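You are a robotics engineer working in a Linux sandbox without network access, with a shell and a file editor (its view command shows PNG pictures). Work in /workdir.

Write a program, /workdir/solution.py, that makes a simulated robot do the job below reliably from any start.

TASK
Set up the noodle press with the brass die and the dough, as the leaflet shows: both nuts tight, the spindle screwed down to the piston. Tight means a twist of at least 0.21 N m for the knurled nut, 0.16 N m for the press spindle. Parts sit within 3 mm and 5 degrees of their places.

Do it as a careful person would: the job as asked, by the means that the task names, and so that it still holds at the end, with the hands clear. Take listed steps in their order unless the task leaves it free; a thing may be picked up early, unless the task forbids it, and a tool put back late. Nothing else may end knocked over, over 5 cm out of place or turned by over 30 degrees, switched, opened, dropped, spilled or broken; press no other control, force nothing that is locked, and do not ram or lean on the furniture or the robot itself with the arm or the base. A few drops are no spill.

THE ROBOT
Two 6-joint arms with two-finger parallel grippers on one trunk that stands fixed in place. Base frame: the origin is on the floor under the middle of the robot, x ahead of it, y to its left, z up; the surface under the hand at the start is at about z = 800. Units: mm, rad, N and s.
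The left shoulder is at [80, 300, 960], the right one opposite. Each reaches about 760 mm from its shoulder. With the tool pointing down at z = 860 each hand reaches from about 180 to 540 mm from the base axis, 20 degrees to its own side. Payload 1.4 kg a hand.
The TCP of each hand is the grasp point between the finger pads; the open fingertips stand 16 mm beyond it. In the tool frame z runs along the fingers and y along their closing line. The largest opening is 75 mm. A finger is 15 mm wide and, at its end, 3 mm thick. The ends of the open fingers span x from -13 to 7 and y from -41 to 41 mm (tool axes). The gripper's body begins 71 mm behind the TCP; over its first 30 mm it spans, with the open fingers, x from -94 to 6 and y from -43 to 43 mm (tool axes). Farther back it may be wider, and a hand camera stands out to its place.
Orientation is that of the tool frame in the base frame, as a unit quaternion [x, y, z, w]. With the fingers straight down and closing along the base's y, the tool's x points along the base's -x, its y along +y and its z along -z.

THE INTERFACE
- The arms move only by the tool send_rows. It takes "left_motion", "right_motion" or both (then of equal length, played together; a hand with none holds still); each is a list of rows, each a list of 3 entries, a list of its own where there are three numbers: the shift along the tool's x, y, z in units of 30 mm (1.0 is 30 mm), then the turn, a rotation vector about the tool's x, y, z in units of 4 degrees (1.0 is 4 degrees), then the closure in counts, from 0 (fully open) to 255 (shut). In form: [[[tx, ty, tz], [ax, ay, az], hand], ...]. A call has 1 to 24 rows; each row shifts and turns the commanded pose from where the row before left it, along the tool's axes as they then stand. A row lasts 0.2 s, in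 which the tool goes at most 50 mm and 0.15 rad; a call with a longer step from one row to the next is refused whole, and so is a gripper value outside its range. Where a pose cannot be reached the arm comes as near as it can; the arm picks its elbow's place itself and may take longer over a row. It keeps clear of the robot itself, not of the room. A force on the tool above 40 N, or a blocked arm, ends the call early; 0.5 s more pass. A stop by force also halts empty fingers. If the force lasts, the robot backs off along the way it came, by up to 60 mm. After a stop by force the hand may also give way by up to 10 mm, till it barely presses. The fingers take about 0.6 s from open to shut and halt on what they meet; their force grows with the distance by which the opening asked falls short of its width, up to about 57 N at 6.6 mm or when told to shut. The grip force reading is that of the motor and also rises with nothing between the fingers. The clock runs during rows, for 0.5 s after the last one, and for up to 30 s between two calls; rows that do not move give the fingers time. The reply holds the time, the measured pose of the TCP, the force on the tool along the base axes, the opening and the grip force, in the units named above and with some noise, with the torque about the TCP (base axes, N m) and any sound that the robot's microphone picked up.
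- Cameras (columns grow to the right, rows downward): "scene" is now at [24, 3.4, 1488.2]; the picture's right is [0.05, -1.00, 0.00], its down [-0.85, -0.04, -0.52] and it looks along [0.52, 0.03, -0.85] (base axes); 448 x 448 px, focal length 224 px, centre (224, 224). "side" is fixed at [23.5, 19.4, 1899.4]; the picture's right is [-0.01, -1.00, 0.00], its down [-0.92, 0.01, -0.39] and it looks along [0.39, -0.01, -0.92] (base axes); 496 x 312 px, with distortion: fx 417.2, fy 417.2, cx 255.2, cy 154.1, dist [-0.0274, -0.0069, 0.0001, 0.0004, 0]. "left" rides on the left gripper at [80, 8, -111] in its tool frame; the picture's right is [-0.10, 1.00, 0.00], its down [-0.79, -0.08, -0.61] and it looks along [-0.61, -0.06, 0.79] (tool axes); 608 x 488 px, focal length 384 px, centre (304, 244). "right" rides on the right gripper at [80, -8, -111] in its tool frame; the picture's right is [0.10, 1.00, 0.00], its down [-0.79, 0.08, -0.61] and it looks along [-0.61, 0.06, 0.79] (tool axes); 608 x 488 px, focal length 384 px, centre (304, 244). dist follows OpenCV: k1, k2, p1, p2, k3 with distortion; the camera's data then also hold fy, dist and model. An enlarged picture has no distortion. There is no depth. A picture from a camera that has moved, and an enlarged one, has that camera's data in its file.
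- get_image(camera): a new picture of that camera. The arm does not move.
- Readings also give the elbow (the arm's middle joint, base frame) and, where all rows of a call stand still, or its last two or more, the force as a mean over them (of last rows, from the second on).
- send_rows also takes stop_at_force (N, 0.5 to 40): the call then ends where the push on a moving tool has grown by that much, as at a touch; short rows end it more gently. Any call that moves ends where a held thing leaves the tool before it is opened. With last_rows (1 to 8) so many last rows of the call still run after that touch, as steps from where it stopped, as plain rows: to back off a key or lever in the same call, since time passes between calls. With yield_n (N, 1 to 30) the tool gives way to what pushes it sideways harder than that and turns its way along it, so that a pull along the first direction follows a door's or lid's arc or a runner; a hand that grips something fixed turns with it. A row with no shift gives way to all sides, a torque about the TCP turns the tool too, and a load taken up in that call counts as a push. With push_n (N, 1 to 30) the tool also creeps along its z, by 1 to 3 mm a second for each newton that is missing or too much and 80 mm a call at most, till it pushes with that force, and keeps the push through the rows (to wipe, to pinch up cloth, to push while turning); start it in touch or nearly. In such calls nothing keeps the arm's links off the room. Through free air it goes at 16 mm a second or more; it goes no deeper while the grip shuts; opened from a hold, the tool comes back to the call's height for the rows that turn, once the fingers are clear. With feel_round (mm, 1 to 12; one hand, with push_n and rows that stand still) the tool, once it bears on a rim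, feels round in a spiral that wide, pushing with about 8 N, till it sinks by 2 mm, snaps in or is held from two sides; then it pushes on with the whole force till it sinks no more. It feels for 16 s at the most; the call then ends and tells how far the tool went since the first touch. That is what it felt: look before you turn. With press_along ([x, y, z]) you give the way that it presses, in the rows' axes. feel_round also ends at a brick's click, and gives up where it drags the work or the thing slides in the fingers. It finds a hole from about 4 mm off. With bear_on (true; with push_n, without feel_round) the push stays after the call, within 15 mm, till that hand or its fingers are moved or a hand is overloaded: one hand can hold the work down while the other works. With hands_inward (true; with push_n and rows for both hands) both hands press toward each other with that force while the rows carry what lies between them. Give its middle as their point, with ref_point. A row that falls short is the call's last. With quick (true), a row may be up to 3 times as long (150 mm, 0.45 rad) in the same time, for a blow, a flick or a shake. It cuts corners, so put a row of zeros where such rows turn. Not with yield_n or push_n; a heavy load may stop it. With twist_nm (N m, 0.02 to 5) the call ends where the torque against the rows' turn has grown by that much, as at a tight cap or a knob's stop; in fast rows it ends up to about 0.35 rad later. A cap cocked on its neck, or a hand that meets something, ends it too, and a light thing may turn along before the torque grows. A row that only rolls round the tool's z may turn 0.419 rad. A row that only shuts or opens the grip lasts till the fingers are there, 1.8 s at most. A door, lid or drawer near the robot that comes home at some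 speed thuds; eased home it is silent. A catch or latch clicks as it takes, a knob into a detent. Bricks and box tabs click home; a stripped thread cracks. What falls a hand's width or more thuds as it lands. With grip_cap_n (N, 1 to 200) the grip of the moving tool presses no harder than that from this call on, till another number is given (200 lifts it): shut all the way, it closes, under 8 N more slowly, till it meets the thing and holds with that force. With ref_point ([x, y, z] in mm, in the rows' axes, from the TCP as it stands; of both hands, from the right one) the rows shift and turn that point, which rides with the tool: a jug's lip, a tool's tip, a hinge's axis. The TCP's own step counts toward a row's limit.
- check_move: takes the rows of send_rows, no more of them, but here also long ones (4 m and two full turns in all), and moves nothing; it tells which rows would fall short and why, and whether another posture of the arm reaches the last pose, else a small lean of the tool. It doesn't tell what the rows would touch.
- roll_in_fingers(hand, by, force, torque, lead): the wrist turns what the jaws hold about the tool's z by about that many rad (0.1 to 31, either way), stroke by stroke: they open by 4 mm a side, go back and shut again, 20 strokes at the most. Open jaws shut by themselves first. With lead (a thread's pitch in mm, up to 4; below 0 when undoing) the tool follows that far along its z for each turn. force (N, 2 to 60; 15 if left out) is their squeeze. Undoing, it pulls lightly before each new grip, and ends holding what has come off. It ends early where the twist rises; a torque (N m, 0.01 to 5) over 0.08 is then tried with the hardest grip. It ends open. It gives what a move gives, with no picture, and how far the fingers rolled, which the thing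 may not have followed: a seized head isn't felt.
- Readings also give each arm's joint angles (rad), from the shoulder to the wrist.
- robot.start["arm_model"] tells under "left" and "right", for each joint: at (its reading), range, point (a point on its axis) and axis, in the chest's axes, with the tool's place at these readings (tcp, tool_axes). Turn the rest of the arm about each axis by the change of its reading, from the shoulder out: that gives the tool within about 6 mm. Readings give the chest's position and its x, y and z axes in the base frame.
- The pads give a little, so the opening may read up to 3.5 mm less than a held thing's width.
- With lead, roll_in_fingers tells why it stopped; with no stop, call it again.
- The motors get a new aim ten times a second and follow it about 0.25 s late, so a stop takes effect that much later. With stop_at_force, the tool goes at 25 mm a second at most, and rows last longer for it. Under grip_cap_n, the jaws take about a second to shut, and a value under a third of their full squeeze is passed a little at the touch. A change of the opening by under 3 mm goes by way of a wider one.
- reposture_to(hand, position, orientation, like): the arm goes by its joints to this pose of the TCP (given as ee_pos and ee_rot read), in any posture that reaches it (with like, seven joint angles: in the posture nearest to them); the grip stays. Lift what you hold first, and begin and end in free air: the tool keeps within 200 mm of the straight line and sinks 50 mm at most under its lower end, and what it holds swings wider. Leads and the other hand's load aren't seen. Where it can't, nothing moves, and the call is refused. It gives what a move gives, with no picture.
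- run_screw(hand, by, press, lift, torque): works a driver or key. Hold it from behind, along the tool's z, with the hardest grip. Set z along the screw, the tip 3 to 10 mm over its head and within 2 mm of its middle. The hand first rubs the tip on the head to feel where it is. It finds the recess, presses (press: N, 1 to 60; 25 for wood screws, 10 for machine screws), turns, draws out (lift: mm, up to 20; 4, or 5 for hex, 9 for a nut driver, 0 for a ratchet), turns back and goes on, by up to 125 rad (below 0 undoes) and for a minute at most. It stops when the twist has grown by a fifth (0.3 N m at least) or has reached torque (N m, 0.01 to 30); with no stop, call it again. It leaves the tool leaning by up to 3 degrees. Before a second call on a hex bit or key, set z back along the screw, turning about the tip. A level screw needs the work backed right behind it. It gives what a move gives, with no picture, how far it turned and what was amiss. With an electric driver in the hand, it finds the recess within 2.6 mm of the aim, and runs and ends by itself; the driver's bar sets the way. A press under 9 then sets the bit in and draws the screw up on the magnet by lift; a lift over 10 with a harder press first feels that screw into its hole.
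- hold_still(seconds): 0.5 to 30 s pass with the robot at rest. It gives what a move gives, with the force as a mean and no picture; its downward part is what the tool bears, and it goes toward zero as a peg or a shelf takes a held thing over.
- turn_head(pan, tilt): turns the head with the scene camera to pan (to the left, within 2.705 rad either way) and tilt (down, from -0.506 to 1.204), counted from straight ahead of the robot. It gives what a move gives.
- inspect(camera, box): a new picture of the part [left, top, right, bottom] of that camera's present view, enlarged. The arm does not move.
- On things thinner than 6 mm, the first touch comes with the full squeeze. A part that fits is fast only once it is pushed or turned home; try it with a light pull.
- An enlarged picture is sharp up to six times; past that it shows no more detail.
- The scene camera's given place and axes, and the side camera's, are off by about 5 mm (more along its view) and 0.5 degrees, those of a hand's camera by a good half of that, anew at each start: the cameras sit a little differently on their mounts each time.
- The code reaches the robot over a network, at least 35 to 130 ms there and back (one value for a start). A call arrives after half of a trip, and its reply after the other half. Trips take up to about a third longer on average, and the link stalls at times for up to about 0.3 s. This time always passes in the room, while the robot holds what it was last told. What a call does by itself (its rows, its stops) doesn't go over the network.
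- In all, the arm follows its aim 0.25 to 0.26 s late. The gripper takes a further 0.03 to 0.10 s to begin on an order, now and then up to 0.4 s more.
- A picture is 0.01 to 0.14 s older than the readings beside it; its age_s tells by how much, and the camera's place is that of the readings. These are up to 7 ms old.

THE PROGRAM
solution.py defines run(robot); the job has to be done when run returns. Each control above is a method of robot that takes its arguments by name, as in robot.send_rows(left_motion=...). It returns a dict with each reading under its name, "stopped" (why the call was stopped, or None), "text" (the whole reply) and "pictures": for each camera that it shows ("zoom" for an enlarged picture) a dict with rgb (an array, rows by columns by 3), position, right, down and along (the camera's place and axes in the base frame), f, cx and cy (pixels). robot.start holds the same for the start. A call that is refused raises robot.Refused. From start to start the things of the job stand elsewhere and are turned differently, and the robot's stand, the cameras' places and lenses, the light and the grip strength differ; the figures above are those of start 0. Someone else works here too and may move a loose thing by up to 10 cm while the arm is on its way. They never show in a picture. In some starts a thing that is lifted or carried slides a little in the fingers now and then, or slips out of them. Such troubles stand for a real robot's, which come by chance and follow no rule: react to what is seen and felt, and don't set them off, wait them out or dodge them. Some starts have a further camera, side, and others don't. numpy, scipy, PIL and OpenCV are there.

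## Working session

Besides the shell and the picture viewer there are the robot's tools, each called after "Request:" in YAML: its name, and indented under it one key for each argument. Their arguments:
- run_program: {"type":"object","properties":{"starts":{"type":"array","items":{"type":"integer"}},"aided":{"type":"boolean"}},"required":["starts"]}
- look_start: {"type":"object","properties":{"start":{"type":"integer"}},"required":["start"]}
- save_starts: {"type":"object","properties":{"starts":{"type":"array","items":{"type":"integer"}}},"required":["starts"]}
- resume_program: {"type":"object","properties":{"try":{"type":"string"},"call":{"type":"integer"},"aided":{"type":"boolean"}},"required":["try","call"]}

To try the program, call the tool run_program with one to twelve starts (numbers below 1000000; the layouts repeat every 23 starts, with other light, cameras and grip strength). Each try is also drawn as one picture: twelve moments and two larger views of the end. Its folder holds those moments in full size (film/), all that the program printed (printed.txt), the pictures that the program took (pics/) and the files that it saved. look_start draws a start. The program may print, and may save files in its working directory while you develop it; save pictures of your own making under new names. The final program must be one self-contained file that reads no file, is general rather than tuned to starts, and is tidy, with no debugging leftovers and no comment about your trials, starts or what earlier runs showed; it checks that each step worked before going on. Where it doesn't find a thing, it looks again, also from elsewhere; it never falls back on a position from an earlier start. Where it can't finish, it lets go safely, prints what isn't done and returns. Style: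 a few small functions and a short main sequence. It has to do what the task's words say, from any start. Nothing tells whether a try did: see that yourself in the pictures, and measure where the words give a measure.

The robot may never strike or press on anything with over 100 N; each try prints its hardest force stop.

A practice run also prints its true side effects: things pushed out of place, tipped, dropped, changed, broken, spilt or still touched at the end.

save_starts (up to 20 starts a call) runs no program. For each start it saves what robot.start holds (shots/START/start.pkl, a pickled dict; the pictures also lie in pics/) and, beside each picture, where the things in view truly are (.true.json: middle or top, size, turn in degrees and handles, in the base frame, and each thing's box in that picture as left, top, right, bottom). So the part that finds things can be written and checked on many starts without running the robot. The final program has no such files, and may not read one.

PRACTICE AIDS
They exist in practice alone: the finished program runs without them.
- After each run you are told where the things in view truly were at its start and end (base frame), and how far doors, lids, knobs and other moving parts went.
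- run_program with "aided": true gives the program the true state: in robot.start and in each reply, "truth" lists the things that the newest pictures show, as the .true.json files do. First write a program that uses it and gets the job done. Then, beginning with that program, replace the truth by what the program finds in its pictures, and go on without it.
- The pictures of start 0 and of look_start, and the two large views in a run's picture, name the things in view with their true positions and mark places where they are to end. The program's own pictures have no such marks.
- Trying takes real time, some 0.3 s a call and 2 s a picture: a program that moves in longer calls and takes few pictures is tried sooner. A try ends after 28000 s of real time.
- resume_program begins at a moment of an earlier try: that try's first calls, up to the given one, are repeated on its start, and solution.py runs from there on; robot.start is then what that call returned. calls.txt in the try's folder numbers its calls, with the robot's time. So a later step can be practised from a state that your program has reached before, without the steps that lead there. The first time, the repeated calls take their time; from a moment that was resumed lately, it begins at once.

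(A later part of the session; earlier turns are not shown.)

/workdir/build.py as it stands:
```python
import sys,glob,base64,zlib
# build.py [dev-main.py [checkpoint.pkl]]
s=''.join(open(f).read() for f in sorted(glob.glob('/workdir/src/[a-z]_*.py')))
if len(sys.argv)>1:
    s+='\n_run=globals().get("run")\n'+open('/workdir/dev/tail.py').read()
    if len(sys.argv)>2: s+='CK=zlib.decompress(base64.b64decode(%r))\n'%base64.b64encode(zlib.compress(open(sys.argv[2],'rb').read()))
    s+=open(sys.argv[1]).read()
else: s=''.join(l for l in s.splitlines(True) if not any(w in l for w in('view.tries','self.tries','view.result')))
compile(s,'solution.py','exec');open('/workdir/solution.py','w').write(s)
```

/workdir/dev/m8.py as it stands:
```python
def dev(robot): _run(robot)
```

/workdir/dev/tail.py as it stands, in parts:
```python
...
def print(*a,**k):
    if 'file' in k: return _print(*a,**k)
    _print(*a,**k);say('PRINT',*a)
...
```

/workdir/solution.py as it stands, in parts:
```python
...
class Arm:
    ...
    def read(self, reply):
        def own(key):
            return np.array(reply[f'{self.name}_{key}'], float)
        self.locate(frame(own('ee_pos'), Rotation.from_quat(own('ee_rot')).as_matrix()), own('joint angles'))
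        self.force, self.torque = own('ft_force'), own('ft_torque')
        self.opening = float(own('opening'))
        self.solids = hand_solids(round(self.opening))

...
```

```bash
cd /workdir && cat src/g_find.py
```

```text
# ---------------------------------------------------------------- finding things

FOUND = .3                              # the share of its edges that shows that a thing is there
REACH = 620                             # how far from its shoulder a hand can take things off the table
SEARCH_ORDER = ('stand', 'leaflet', 'block', 'spindle', 'yoke', 'die', 'board', 'piston', 'nut', 'second nut',
                'barrel', 'spare die', 'dough')


def ground(cell, points, thing):
    """The points set down on the table, or on the flat thing that a thing would stand on there."""
    points = points * (1, 1, 0) + cell.table.pose()[:3, 3]
    heights = np.zeros(len(points))
    for part in cell.known():
        if part.kind in ('stand', 'block', 'board') and thing.kind in GRIPS:
            over = part.solids[0].distance(apply(inv(part.pose()), points + 4 * UP)) < -3
            heights[over] = part.solids[0].corners[:, 2].max()
    return points + heights[:, None] * UP


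def candidates(cell, view, part, rests):
    """Poses on the table at which a part's edges find support in a view, the best first."""
    body, large = part.solids[0], part.kind == 'leaflet'
    steps = np.arange(-60, 60, 8 if large else 3)
    spots = np.array([(x, y, 0) for x in (np.arange(590, 951, 120) if large else np.arange(230, 711, 120))
                      for y in range(-480, 481, 120)])[:, None] + [(x, y, 0.) for x in steps for y in steps]
    colour = cv2.dilate(view.colours[body.colour], np.ones((7, 7)))
    part.parent, found = None, []
    for patch in [ground(cell, patch, part) for patch in spots]:
        anchor = patch.mean(0)
        patch = patch[cell.gaps(patch + 9 * UP, [cell.parts['block']] * (part.kind == 'spindle')) > 4]
        if part.dropped:
            patch = patch[norm(abs(patch[:, :2]) - cell.arms[0].points[0, :2]) < REACH]
        for rest in rests if len(patch) else ():
            pixels = view.project(patch + apply(rest, body.corners).mean(0))
            likely = patch[view.contains(pixels, 12) & (view.sample(colour, pixels[None])[0] > .4)]
            if len(likely):
                model = Part(Belief(), part.name, part.kind)
                model.value = frame(anchor) @ rest
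                edges = Edges(view, [model], most=70)
                if len(edges.point) >= 16:
                    support = view.support(edges, view.project(edges.point + (likely - anchor)[:, None]), 1.8)
                    for _ in range(1 if len(rests) > 1 else 4):
                        best = likely[support.argmax()]
                        found.append((support.max(), frame(best) @ rest))
                        support[norm(likely - best) < 15] = 0
    return [pose for _, pose in sorted(found, key=lambda item: -item[0])]


def suppose(cell, part, pose):
    """Takes a part to rest near this pose."""
    sigma = spread(3, 0, 2 * (part.kind == 'spindle'), 4 * (part.kind in RESTS))
    part.put(cell.table, pose, np.array([3, .5, 3, 0, 6 * DEG, 0]) if on_side(pose) else sigma)


def close_up(view, part):
    return view.cut(apply(part.pose(), part.corners()))


def plausible(cell, view, part):
    """From 0 to 1: a thing stands out by its colour, is neither inside nor wholly behind another,
    and was not missed there; where it has fallen, the picture has changed."""
    body, block = part.solids[0], cell.parts['block']
    weight = .7 ** sum(norm(part.middle() - spot) < 20 for spot in part.missed)
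    if part.kind == 'spindle' and tilt(part.pose()) < 1:                    # it stands only in its block
        if block.known and norm((part.pose() - block.pose())[:2, 3]) < 12:
            return 1.
        weight *= .65
    core = body.corners - body.corners.mean(0)
    points = apply(part.pose(), body.corners - np.array([1, .6, .2, -.6])[:, None, None] * core)
    if cell.gaps(points[:3], [part]).min() < -3:
        return 0.
    pixels = view.project(points[1:])
    distance = min(norm(part.middle() - view.camera.pose()[:3, 3]), 700)
    pixels[2] += 10 * view.f / distance * np.sign(pixels[2] - pixels[1])
    colour = view.sample(view.colours[body.colour], pixels)
    contrast = 1 if body.colour == 'any' else colour[:2].mean() - colour[2].mean()
    if body.colour == 'red':                                                # a red cloth is wider
        around = view.project(points[0, 0] + ring(0, 50, 0)[:, :3])
        weight *= 1 - ramp(view.sample(view.colours['red'], around[None]).mean(), .05, .2)
    if part.dropped and part.before and view.camera is cell.head and norm(part.middle() - part.before[0]) > 30:
        change = np.log((view.sample(view.rgb, pixels) + 8.) / (view.sample(part.before[1], pixels) + 8.))
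        weight *= .3 + .9 * ramp(np.quantile(norm(change - np.median(change[2]))[:2], .65), .12, .35)
    shown, whole = (len(Edges(view, [part], others).point) for others in (cell.around(part), []))
    return weight * ramp(contrast, -.1, .35) * ramp(shown / (whole + 1), .1, .7)


def search(cell, view, part, rests):
    """Looks for a part all over the table. Returns the best match's share of edges and its pose."""
    best, tried, others = (0., frame()), [], cell.around(part)
    coarse = view if view.f < 700 or (part.dropped and part.kind == 'nut') else view.half
    for pose in candidates(cell, coarse, part, rests)[:600]:
        if len(tried) == 30 or (len(tried) > 2 + 8 * part.dropped and best[0] > .5):
            break
        axis = apply(pose, [0 * UP, 40 * UP])
        if all(norm(axis - other).max() > 12 for other in tried):
            suppose(cell, part, pose)
            if plausible(cell, view, part) > .3:
                tried.append(axis)
                part.loosen(spread(3, 0) * (not on_side(pose)))
                _, share, change, _ = align(close_up(view, part), [part], others, cell.belief.root())
                if share > best[0]:
                    part.value = part.changed(part.value, change[part.slots])
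                    best = max(best, (share * plausible(cell, view, part), part.pose()), key=lambda item: item[0])
    return best


def locate(cell, view, part):
    """Finds a part in a view: where it was, else upright anywhere, else toppled."""
    before = part.value
    if part.known:
        part.loosen(spread(.5, 0, 0, .3) * (not on_side(part.pose())))
        if cell.match(close_up(view, part), [part], max(FOUND, .7 * min(part.share, .75))):
            return True
    share, pose = search(cell, view, part, RESTS.get(part.kind, [frame()]))
    if part.kind in TOPPLED and (part.dropped or (share < .5 and part.kind not in FLIPS)):
        other = search(cell, view, part, TOPPLED[part.kind])
        if other[0] > share * (1 if part.dropped or share < FOUND else 1.4):
            share, pose = other
    if part.kind == 'stand' and before[:3, 0] @ pose[:3, 0] < 0:     # keep its ends apart
        pose = pose @ turned(np.pi)
    suppose(cell, part, pose)
    part.share = share
    if share < FOUND or not cell.match(close_up(view, part), [part]):
        part.parent = None
    elif not (part.dropped or part.missed):
        cell.footing += list(apply(part.pose(), part.corners()[::5] / 5)[:, :2])
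    return part.known


def survey(cell):
    """With both arms aside, finds all that is on the table."""
    for arm in cell.arms:
        cell.park(arm)
    view = cell.mosaic()
    for name in SEARCH_ORDER:
        part = cell.parts[name]
        if part.parent in (None, cell.table) and part.kind not in cell.absent:
            if not locate(cell, cell.view() if name == 'leaflet' else view, part) and part.kind not in SEATS:
                cell.absent.add(part.kind)
            if part.known and not part.dropped:
                part.before = part.middle(), view.rgb
    cell.absent.discard('stand')
    if not cell.parts['stand'].known:
        raise Failed('the stand cannot be found')


def matches(cell, view, part, spots, turns):
    """Tries a part with each turn at each spot. Returns the best matches' shares of edges and poses."""
    guesses, found = [], []
    for turn in turns:
        suppose(cell, part, frame(spots.mean(0)) @ turn)
        edges = Edges(view, [part], most=100)
        if len(edges.point) >= 16:
            pixels = view.half.project(edges.point + (spots - spots.mean(0))[:, None])
            support = view.half.support(edges, pixels, 1.8 if edges.scale[0] < 3 else 3)
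            guesses += [(support[k], frame(spots[k]) @ turn) for k in np.argsort(-support)[:1 + (len(turns) < 50)]]
    for _, pose in sorted(guesses, key=lambda item: -item[0])[:14]:
        part.put(view.camera, pose, spread(2, 2, 2 + 3 * (abs(pose[2, 2]) < .99), 3))
        _, share, change, _ = align(close_up(view, part), [part], cell.around(part), cell.belief.root())
        if share:
            found.append((share, part.changed(pose, change[part.slots])))
    return sorted(found, key=lambda item: -item[0])


def search_press(cell, part):
    """Looks whether a dropped part shows better in or on its seat than anywhere on the table."""
    stand, (touch, _, rest) = cell.parts['stand'], SEATS[part.kind]
    steps = range(-24, 25, 4) if part.kind == 'yoke' else [0]
    spots = apply(stand.pose(), [(x, y, z) for x in ((-POST, POST) if part.kind == 'nut' else steps) for y in steps
                                 for z in np.arange(rest, (touch if part.kind in THREADS else rest) + 1, 3)])
    for other in cell.press():
        spots = spots[(other.kind != part.kind) | (norm(spots - other.middle()) > 30)]
    view, parent, place = cell.view(None, np.r_[spots + 70, spots - 70]), part.parent, part.pose()
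    cell.match(view, cell.press())
    least = max(part.share * part.known, FOUND * (1.4 if part.solids[0].colour == 'any' else 1))
    for share, pose in matches(cell, view, part, spots, RESTS.get(part.kind, [frame()])):
        if share > least:
            return part.put(stand, pose, spread(2, 1.5, 2, 2))
    suppose(cell, part, place)
    part.parent = parent


def examine(cell, part):
    """Finds from a hand's close view how a dropped nut or die lies; from afar that does not show."""
    middle = part.middle()
    arm = cell.arms[int(middle[1] < 0)]
    cell.use(arm)
    arm.grip(75)
    cell.travel(arm, cell.vantage(arm, middle, 220, arm.facing(middle, 100), [part]))
    view = cell.view(arm, middle + np.array([(45, 45, 45), (-45, -45, -45), (45, -45, 0)]))
    steps, corners = np.arange(-22, 23, 2), part.corners()
    spots = ground(cell, middle[None], part) + [(x, y, 0) for x in steps for y in steps]
    turns = [frame((*-10 * turn[:2, 2], -apply(turn, corners)[:, 2].min())) @ turn for turn in TUMBLED]
    place, best = part.pose(), (.25, None)
    for share, pose in matches(cell, view, part, spots, turns):
        suppose(cell, part, pose)
        share *= plausible(cell, view, part) * (1.1 if abs(pose[2, 2]) > .99 else 1)
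        best = max(best, (share, pose), key=lambda item: item[0])
    view.result = best[0]
    suppose(cell, part, place if best[1] is None else best[1])
    if best[1] is None:
        part.doubt()
        raise Failed(f'the {part.name} is not where it seemed to be')


def look_around(cell, part):
    """Looks for a part with the hands' cameras, which see what is hidden from the head."""
    stand = cell.parts['stand'].pose()[:3, 3]
    for arm in cell.arms:
        cell.use(arm)
        for point in (stand * (1.25, 1.25, 1), np.array([380, 330 * arm.side, TABLE])):
            cell.travel(arm, cell.vantage(arm, point, 340))
            if locate(cell, cell.view(arm), part):
                return
    raise Failed(f'the {part.name} cannot be found')
```

```bash
cd /workdir && sed -i 's/part.kind not in FLIPS/part.kind not in DISCS/' src/g_find.py && grep -n "DISCS\|TUMBLED\|TOPPLED" src/*.py && python3 build.py && cat > dev/names.py <<'E'
import ast,builtins,symtable
src=open('/workdir/solution.py').read()
top=symtable.symtable(src,'s','exec')
g={s.get_name() for s in top.get_symbols() if s.is_assigned() or s.is_imported() or s.is_namespace()}
def walk(t):
    for s in t.get_symbols():
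        if s.is_global() and s.is_referenced() and s.get_name() not in g and not hasattr(builtins,s.get_name()): print('UNDEF',t.get_name(),s.get_name())
    for c in t.get_children(): walk(c)
walk(top)
tree=ast.parse(src)
attrs={n.attr for n in ast.walk(tree) if isinstance(n,ast.Attribute) and isinstance(n.ctx,ast.Load)}
defs={n.attr for n in ast.walk(tree) if isinstance(n,ast.Attribute) and isinstance(n.ctx,ast.Store)}|{n.name for n in ast.walk(tree) if isinstance(n,(ast.FunctionDef,ast.ClassDef))}
print(sorted(attrs-defs))
E
python3 dev/names.py; cat src/k_job.py src/i_skills.py
```

```text
src/b_parts.py:67:TOPPLED = {'barrel': headings(0, 180, 9, lying(26, 42)), 'dough': headings(0, 180, 12, lying(21, 24)),
src/b_parts.py:72:DISCS = ('nut', 'die')
src/b_parts.py:73:TUMBLED = [pose for angle, step in ((0, 360), (17, 45), (34, 30), (51, 20), (90, 15), (150, 30), (180, 360))
src/g_find.py:117:    if part.kind in TOPPLED and (part.dropped or (share < .5 and part.kind not in DISCS)):
src/g_find.py:118:        other = search(cell, view, part, TOPPLED[part.kind])
src/g_find.py:195:    turns = [frame((*-10 * turn[:2, 2], -apply(turn, corners)[:, 2].min())) @ turn for turn in TUMBLED]
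src/h_plan.py:18:    if part.kind in DISCS and lean not in UPRIGHT:          # the middle of the pads on its rim
src/h_plan.py:108:        rests = headings(0, 360, 90, TOPPLED[part.kind][0])
src/h_plan.py:123:    if part.kind in DISCS and tilt(part.pose()) > 1:        # it has to be stood up first
src/k_job.py:30:        if part.dropped and part.kind in DISCS and part.parent is cell.table:
['BORDER_REPLICATE', 'CV_32F', 'GaussianBlur', 'INTER_AREA', 'INTER_LINEAR', 'Refused', 'Sobel', 'T', 'all', 'any', 'append', 'arange', 'arccos', 'arctan2', 'argmax', 'argmin', 'argsort', 'arm', 'array', 'as_matrix', 'as_quat', 'as_rotvec', 'asarray', 'astype', 'atleast_2d', 'bincount', 'block', 'c_', 'ceil', 'clip', 'concatenate', 'convolve', 'copysign', 'cos', 'cross', 'cumsum', 'default_rng', 'diag', 'diff', 'dilate', 'discard', 'eigh', 'equations', 'exp', 'eye', 'find_simplex', 'flatnonzero', 'float16', 'float32', 'from_matrix', 'from_quat', 'from_rotvec', 'fromkeys', 'full', 'get', 'get_image', 'goal', 'hanning', 'hold', 'hstack', 'hypot', 'inf', 'inspect', 'interp', 'isin', 'items', 'ix_', 'join', 'linalg', 'linspace', 'log', 'max', 'maximum', 'mean', 'median', 'merit', 'min', 'minimum', 'moveaxis', 'ndim', 'ndindex', 'ones', 'ones_like', 'outer', 'pi', 'pop', 'ptp', 'quantile', 'r_', 'random', 'ravel', 'remap', 'repeat', 'replace', 'reposture_to', 'reshape', 'resize', 'roll', 'round', 'send_rows', 'shape', 'sign', 'sin', 'sqrt', 'square', 'stack', 'start', 'subtract', 'sum', 'svd', 'swapaxes', 'tile', 'tolist', 'transpose', 'triu', 'turn_head', 'uniform', 'unique', 'unravel_index', 'vstack', 'where', 'zeros']


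# ---------------------------------------------------------------- the job

STEPS = ('die', 'barrel', 'dough', 'piston', 'yoke', 'nut', 'second nut', 'spindle')


def seat_of(cell, part):
    """A part's place; the nuts take the studs as they lie, left and right."""
    stand = cell.parts['stand']
    if part.kind != 'nut':
        return Seat(stand, part.kind)
    other = cell.parts['second nut' if part.name == 'nut' else 'nut']
    if part.parent is stand:
        side = part.value[0, 3]
    elif other.parent is stand:
        side = -other.value[0, 3]
    else:
        side = stand.pose()[1, 0] * (part.pose()[1, 3] - (other if other.known else stand).pose()[1, 3])
    return Seat(stand, 'nut', np.copysign(POST, side))


def fetch(cell, part):
    """Finds a part and picks it up so that it can go to its seat. Returns the arm and the seat."""
    def plan():
        if part.parent is cell.table and len(part.missed) % 4 == 3:     # it may be hidden from the head
            part.doubt()
        if not part.known:
            look_around(cell, part)
        if part.dropped and part.kind in DISCS and part.parent is cell.table:
            examine(cell, part)
        seat = seat_of(cell, part)
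        return (seat, *plan_moves(cell, part, seat.pose(seat.release)))

    seat, move, *more = plan()
    for _ in range(2):
        if move.merit <= .1 * (tilt(part.pose()) > 1):
            rescue(cell, part)
            survey(cell)
            seat, move, *more = plan()
    if more:
        take(cell, move.arm, part, move.hold)
        set_down(cell, move.arm, move.goal)
        seat, move, *more = plan()
    if more or not move.merit:
        raise Failed(f'the {part.name} lies awkwardly')
    seat.spot = inv(seat.stand.pose()) @ raised(move.goal, -seat.release)
    take(cell, move.arm, part, move.hold)
    return move.arm, seat


def in_place(cell, part):
    """Looks from both sides and from above whether a part is in its seat or on its thread."""
    if part.parent is not cell.parts['stand']:
        return False
    if part.kind == 'dough':            # let go deep in the barrel; the piston's level will bear it out
        return True
    for arm in cell.arms:
        cell.park(arm)
    seat = seat_of(cell, part)
    part.loosen(SLIDE / 2)
    if not any([cell.watch(arm, part, part.middle(), SLIDE) for arm in (None, *cell.arms)]):
        part.lose()
        raise Failed(f'the {part.name} is not on the press')
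    top = (seat.touch if part.kind in THREADS else seat.rest) + (6 if part.kind == 'piston' else 3)
    askew = part.kind == 'yoke' and abs(part.value[1, 0]) > .05
    return highest(part, seat) < top and norm(part.pose()[:2, 3] - seat.pose(0)[:2, 3]) < 3.5 and not askew


def install(cell, part):
    """Brings one part to its place, from wherever it is, and screws it tight if it has a thread."""
    survey(cell)
    if part.dropped and part.parent is not cell.parts['stand']:
        search_press(cell, part)
    if not in_place(cell, part):
        arm, seat = fetch(cell, part)
        (start_thread if part.kind in THREADS else insert)(cell, arm, part, seat)
        if part.kind not in THREADS and not in_place(cell, part):
            raise Failed(f'the {part.name} is not seated')
    if part.kind in THREADS:
        tighten(cell, part, seat_of(cell, part))


def clear_hands(cell):
    """Sets down what a hand holds, opens it and takes it aside."""
    for arm in cell.arms:
        if arm.held:
            arm.rise(25)
            put_aside(cell, arm)
        elif arm is cell.busy:
            arm.grip(min(arm.opening + 30, 75))
            arm.rise(40)
        cell.park(arm)


def persist(cell, step):
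    """Tries a step several times; tells whether it was done."""
    for _ in range(12):
        try:
            step()
            return True
        except (Failed, cell.robot.Refused) as trouble:
            print('trouble:', trouble)
            try:
                clear_hands(cell)
            except (Failed, cell.robot.Refused) as more:
                print('trouble:', more)
    return False


def run(robot):
    cell = Cell(robot)
    for arm in cell.arms:
        arm.resync()
        arm.glide(frame((400, 300 * arm.side, 1050), leaning(0, 25 * DEG)), 40)
    for done, name in enumerate(STEPS):
        if not persist(cell, lambda: install(cell, cell.parts[name])):
            print('not done:', ', '.join(STEPS[done:]))
            break
    persist(cell, lambda: clear_hands(cell))


# ---------------------------------------------------------------- taking and placing

SLIDE = spread(4, 4, 6, 3)              # how far a part may slide in the fingers
SCREW = spread(.3, 1.5, .3, 6)          # and how far it may be off on its thread


class Seat:
    """A part's place on the stand."""

    def __init__(self, stand, kind, x=0.):
        self.stand, self.spot = stand, frame((x, 0, 0))
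        self.touch, self.release, self.rest = SEATS[kind]

    def pose(self, height):
        return raised(self.stand.pose() @ self.spot, height)

    def level(self, part):
        return part.pose()[2, 3] - self.stand.pose()[2, 3]


def readings(arm, tool):
    q, room = arm.angles(tool)
    if room[0] < -.1:
        raise Failed(f'the {arm.name} hand cannot reach')
    return q[0]


def open_round(arm, part, gap):
    arm.grip(min(part.grip[1] + gap, 75))


def sight(cell, arm, part, place):
    """Looks at a part and its place on the stand, from the hand and from the side."""
    watchers = [None] * (part.kind == 'spindle') + [cell.arms[arm is cell.arms[0]]]
    stray = SLIDE if arm.held else SCREW
    seen = [cell.look(arm, part, *cell.press(), stray=stray)]
    if not any(seen + [cell.watch(watcher, part, place, stray) for watcher in watchers]):
        raise Failed(f'the {part.name} or the stand is not where it was')


def observe(cell, arm, part):
    """Looks at a part that is about to be gripped."""
    if part.parent is cell.parts['stand']:
        return sight(cell, arm, part, part.middle())
    upright = not on_side(part.pose())
    part.loosen(spread(1, .2, 0, .5) if upright else np.array([1, .2, 1, 0, DEG, 0]))
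    if not cell.look(arm, part, stray=spread(4, 0, 0, 4) if upright and not part.dropped else SLIDE):
        part.doubt()
        raise Failed(f'the {part.name} is not where it was')


def lower(arm, tool, tolerance=2.):
    """Brings the fingertips to the height that they have in a pose."""
    before, stuck = np.inf, 0
    for attempt in range(6):
        height = (apply(arm.pose(), TIP) - apply(tool, TIP))[2]
        if abs(height) < tolerance * (1 + .1 * attempt):
            break
        stuck = (stuck + 1) * (height > max(6, before - 2))
        if stuck > 1 or arm.rise(-height if height > 0 else 8 - height):
            raise Failed(f'something is in the way of the {arm.name} hand')
        before = height if height > 0 else np.inf


def approach(cell, arm, part, hold):
    """Brings the open fingers down round a part, looking until they are over it."""
    above = apply(part.pose(), part.corners())[:, 2].max() - apply(part.pose() @ hold, TIP)[2] + 14
    cell.travel(arm, arm.above(readings(arm, part.pose() @ hold), above), 25)
    for down in (False, True):
        for attempt in range(4):
            if down:
                lower(arm, part.pose() @ hold)
            observe(cell, arm, part)
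            if arm.offset(part.pose() @ hold, [TIP])[0] < 1.8 + down + .4 * attempt:
                break
            arm.line_up(part.pose() @ hold, [TIP], 1.5)


def take(cell, arm, part, hold):
    """Picks a part up with the given grasp."""
    _, width, force = part.grip
    if part.kind == 'spindle' and abs(hold[0, 1]) < .5:
        width = 16
    lowest = apply(part.pose() @ hold, [TIP, TIP - (9.5, 0, 0)])[:, 2].min() - cell.table.pose()[2, 3]
    hold = inv(part.pose()) @ raised(part.pose() @ hold, max(0, 4.5 - lowest))
    part.grasps.append((arm, (part.pose() @ hold)[:3, 2]))
    cell.use(arm)
    open_round(arm, part, 30)
    cell.travel(arm, cell.vantage(arm, part.middle(), 230, readings(arm, part.pose() @ hold), [part]))
    observe(cell, arm, part)
    approach(cell, arm, part, hold)
    for opening in (width + 4, 0):                      # a quick close could tip the part over
        arm.grip(opening, force)
    if not -5 < arm.opening - width < 3:
        raise Failed(f'the grip on the {part.name} missed')
    seen = inv(arm.pose()) @ part.pose()
    seen[1, 3] = 0
    part.put(arm, arm.pose() @ seen, spread(1.5, 1, 2, 2 * (part.kind in RESTS)))
    arm.held = part
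    arm.glide(raised(arm.pose(), 70 if part.kind == 'spindle' else 30), 10)
    if part.grip == GRIPS[part.kind] and not any(cell.look(arm, part, stray=k * SLIDE) for k in (1, 3)):
        raise Failed(f'the {part.name} sits badly in the hand')
    part.grasps.pop()


def set_down(cell, arm, pose):
    """Puts the held part down on the table."""
    part = arm.held
    cell.travel(arm, arm.above(readings(arm, pose @ inv(part.value)), 20), 25)
    cell.look(arm, part, stray=SLIDE)
    arm.glide(raised(pose @ inv(part.value), 12))
    arm.rise(pose[2, 3] - part.pose()[2, 3] - 3, speed=4, free=False)
    open_round(arm, part, 25)
    suppose(cell, part, frame((*part.pose()[:2, 3], pose[2, 3]), pose[:3, :3]))
    arm.held = None
    arm.glide(raised(arm.pose(), 45))


def put_aside(cell, arm):
    """Sets the held part down wherever there is room for it and the hand: upright, on its side, or
    so near to one of these that it settles that way."""
    part = arm.held
    lean = np.arctan2(-part.value[0, 2], -part.value[2, 2])
    flat = lean - np.copysign(np.pi / 2, lean)
    near = np.clip(lean if abs(lean) < 132 * DEG else flat, -35 * DEG, 45 * DEG)
    leans = {'spindle': [flat, max(flat, -40 * DEG)], 'yoke': [lean],
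             'barrel': [lean, flat], 'dough': [lean, flat]}.get(part.kind, [near])
    turns = [leaning(azimuth, lean) @ part.value[:3, :3] for lean in leans for azimuth in AZIMUTHS[::2]]
    poses = np.array([frame(spot - (part.corners() @ R[2]).min() * UP, R)
                      for spot in free_spots(cell, part) for R in turns])
    q, room = arm.angles(poses @ inv(part.value))
    merit = np.min([cell.clearance(arm, q, arm.opening + 25, load=False), 50 * room.clip(max=.25),
                    cell.gaps(apply(poses, part.corners()), [part]).min(1)], 0)
    set_down(cell, arm, poses[(merit + poses[:, :3, 2] @ (2, 0, 3)).argmax()])
    part.lose()


def rescue(cell, part):
    """Takes a part out of an awkward spot, by whatever grasp there is room for."""
    usual = GRIPS[part.kind]
    grips, merit = [usual, FALLEN_GRIPS.get(part.kind, usual) if tilt(part.pose()) > 1 else usual], []
    for part.grip in grips:
        merit.append([rate(cell, arm, part, part.pose(), 30, 40) * np.cos(LEANS / 2)[:, None] for arm in cell.arms])
    grip, hand, lean, azimuth = np.unravel_index(np.argmax(merit), np.shape(merit))
    if not np.any(merit):
        part.grip = usual
        if part.parent is cell.table:
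            part.doubt()
        raise Failed(f'no hand can take the {part.name}')
    try:
        part.grip = grips[grip]
        take(cell, cell.arms[hand], part, grasp(part, AZIMUTHS[azimuth], LEANS[lean]))
        put_aside(cell, cell.arms[hand])
    finally:
        part.grip = usual


def hover(cell, arm, part, seat):
    """Brings the held part just over its place."""
    holes = {'yoke': [(-POST, 0, 0), (POST, 0, 0), (0, 16, 0)],
             'spindle': [(0, 0, 0), (0, 0, 20)]}.get(part.kind, [(0, 0, 0)])

    def tool():
        return seat.pose(seat.touch) @ inv(part.value)

    low = 16 if part.kind == 'yoke' else 11
    for height in (40, low) if norm(arm.pose()[:3, 3] - tool()[:3, 3]) > 30 else (low,):
        cell.travel(arm, arm.above(readings(arm, tool()), height), height)
        lower(arm, raised(tool(), height), 5)
        part.loosen(spread(1, 1, 1.5, 1))
        sight(cell, arm, part, seat.pose(seat.touch)[:3, 3])
    for attempt in range(4):
        if arm.offset(tool(), apply(part.value, holes))[0] < .8 + .15 * attempt:
            break
        if seat.level(part) < seat.touch + low / 2:
            lower(arm, raised(tool(), low), 4)
        arm.line_up(tool(), apply(part.value, holes), .6)
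        sight(cell, arm, part, seat.pose(seat.touch)[:3, 3])


def highest(part, seat):
    """The level of the higher side of a part's foot."""
    foot = part.corners()[part.corners()[:, 2] < .1]
    return seat.level(part) + (foot @ part.pose()[2, :3]).max()


def enter(cell, arm, part, seat):
    """Lowers the held part and works it into its place. Tells whether it is seen to have gone in."""
    centre, depth = arm.q, min(seat.touch - seat.release, 6)
    for goal in (seat.touch - depth, max(seat.touch - 2 * depth, seat.release)):
        arm.rise(goal - 3 - seat.level(part), speed=4, free=False)
        for radius in (2, 5, 8):
            if seat.level(part) > goal + .4 * depth:
                arm.wiggle(centre, radius)
        part.loosen(spread(.7, .7, 1.5, .5))
        sight(cell, arm, part, seat.pose(seat.touch)[:3, 3])
        if not seat.level(part) < seat.touch - depth / 3 < highest(part, seat):
            break
    return highest(part, seat) < seat.touch - depth / 3


def insert(cell, arm, part, seat):
    """Puts the held part into its place and lets go."""
    for _ in range(3):
        hover(cell, arm, part, seat)
        if enter(cell, arm, part, seat):
            break
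        arm.rise(20)
    else:
        raise Failed(f'the {part.name} does not go in')
    if seat.level(part) > seat.release + 2:
        arm.rise(seat.release - seat.level(part), speed=6, free=False)
    open_round(arm, part, RELEASE)
    part.put(seat.stand, seat.pose(seat.rest), spread(1, 1, 1, 1))
    arm.held = None
    arm.rise(35, 12)
```

```bash
cd /workdir && python3 build.py dev/m8.py && timeout 300 python3 dev/sim.py 11 10; grep -E "PRINT|Trace|Error|DONE" /tmp/simrun/log.txt | head; python3 build.py; grep -n "view.result\|tries" solution.py | head; cp -r src /tmp/src_034
```

```text
the nut is tight: the twist read 1.00 N m
the second nut is tight: the twist read 1.00 N m
the spindle is tight: the twist read 1.00 N m
0.  -0.6]

   42 #58 DONE die [ 0.  0. 79.] tilt 0.0
   70 #104 DONE barrel [ 0.  0. 88.] tilt 0.0
   92 #142 DONE dough [ 0.  0. 88.] tilt 0.0
  119 #187 DONE piston [  0.   0. 136.] tilt 0.0
  148 #231 DONE yoke [  0.    0.  174.3] tilt 0.0
  191 #293 PRINT the nut is tight: the twist read 1.00 N m
  193 #294 DONE nut [ -0.    0.  178.6] tilt 0.0
  243 #359 PRINT the second nut is tight: the twist read 1.00 N m
  245 #360 DONE second nut [  0.    0.  178.9] tilt 0.0
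  352 #486 PRINT the spindle is tight: the twist read 1.00 N m
601:    tries = 1.2 * random.normal(size=(6000 if gain[0] > 6 else 1500, len(gain)))
603:        pixels = edges.pixel + (tries @ J).reshape(len(tries), -1, 2)
604:        merit = 150 * view.support(edges, pixels, blur) - (tries ** 2).sum(1) / 2
605:        best = tries[np.argsort(-merit)[:50]]
607:        tries = np.r_[best, np.repeat(best, 24, 0) + jitter * random.normal(size=jitter.shape)]
```

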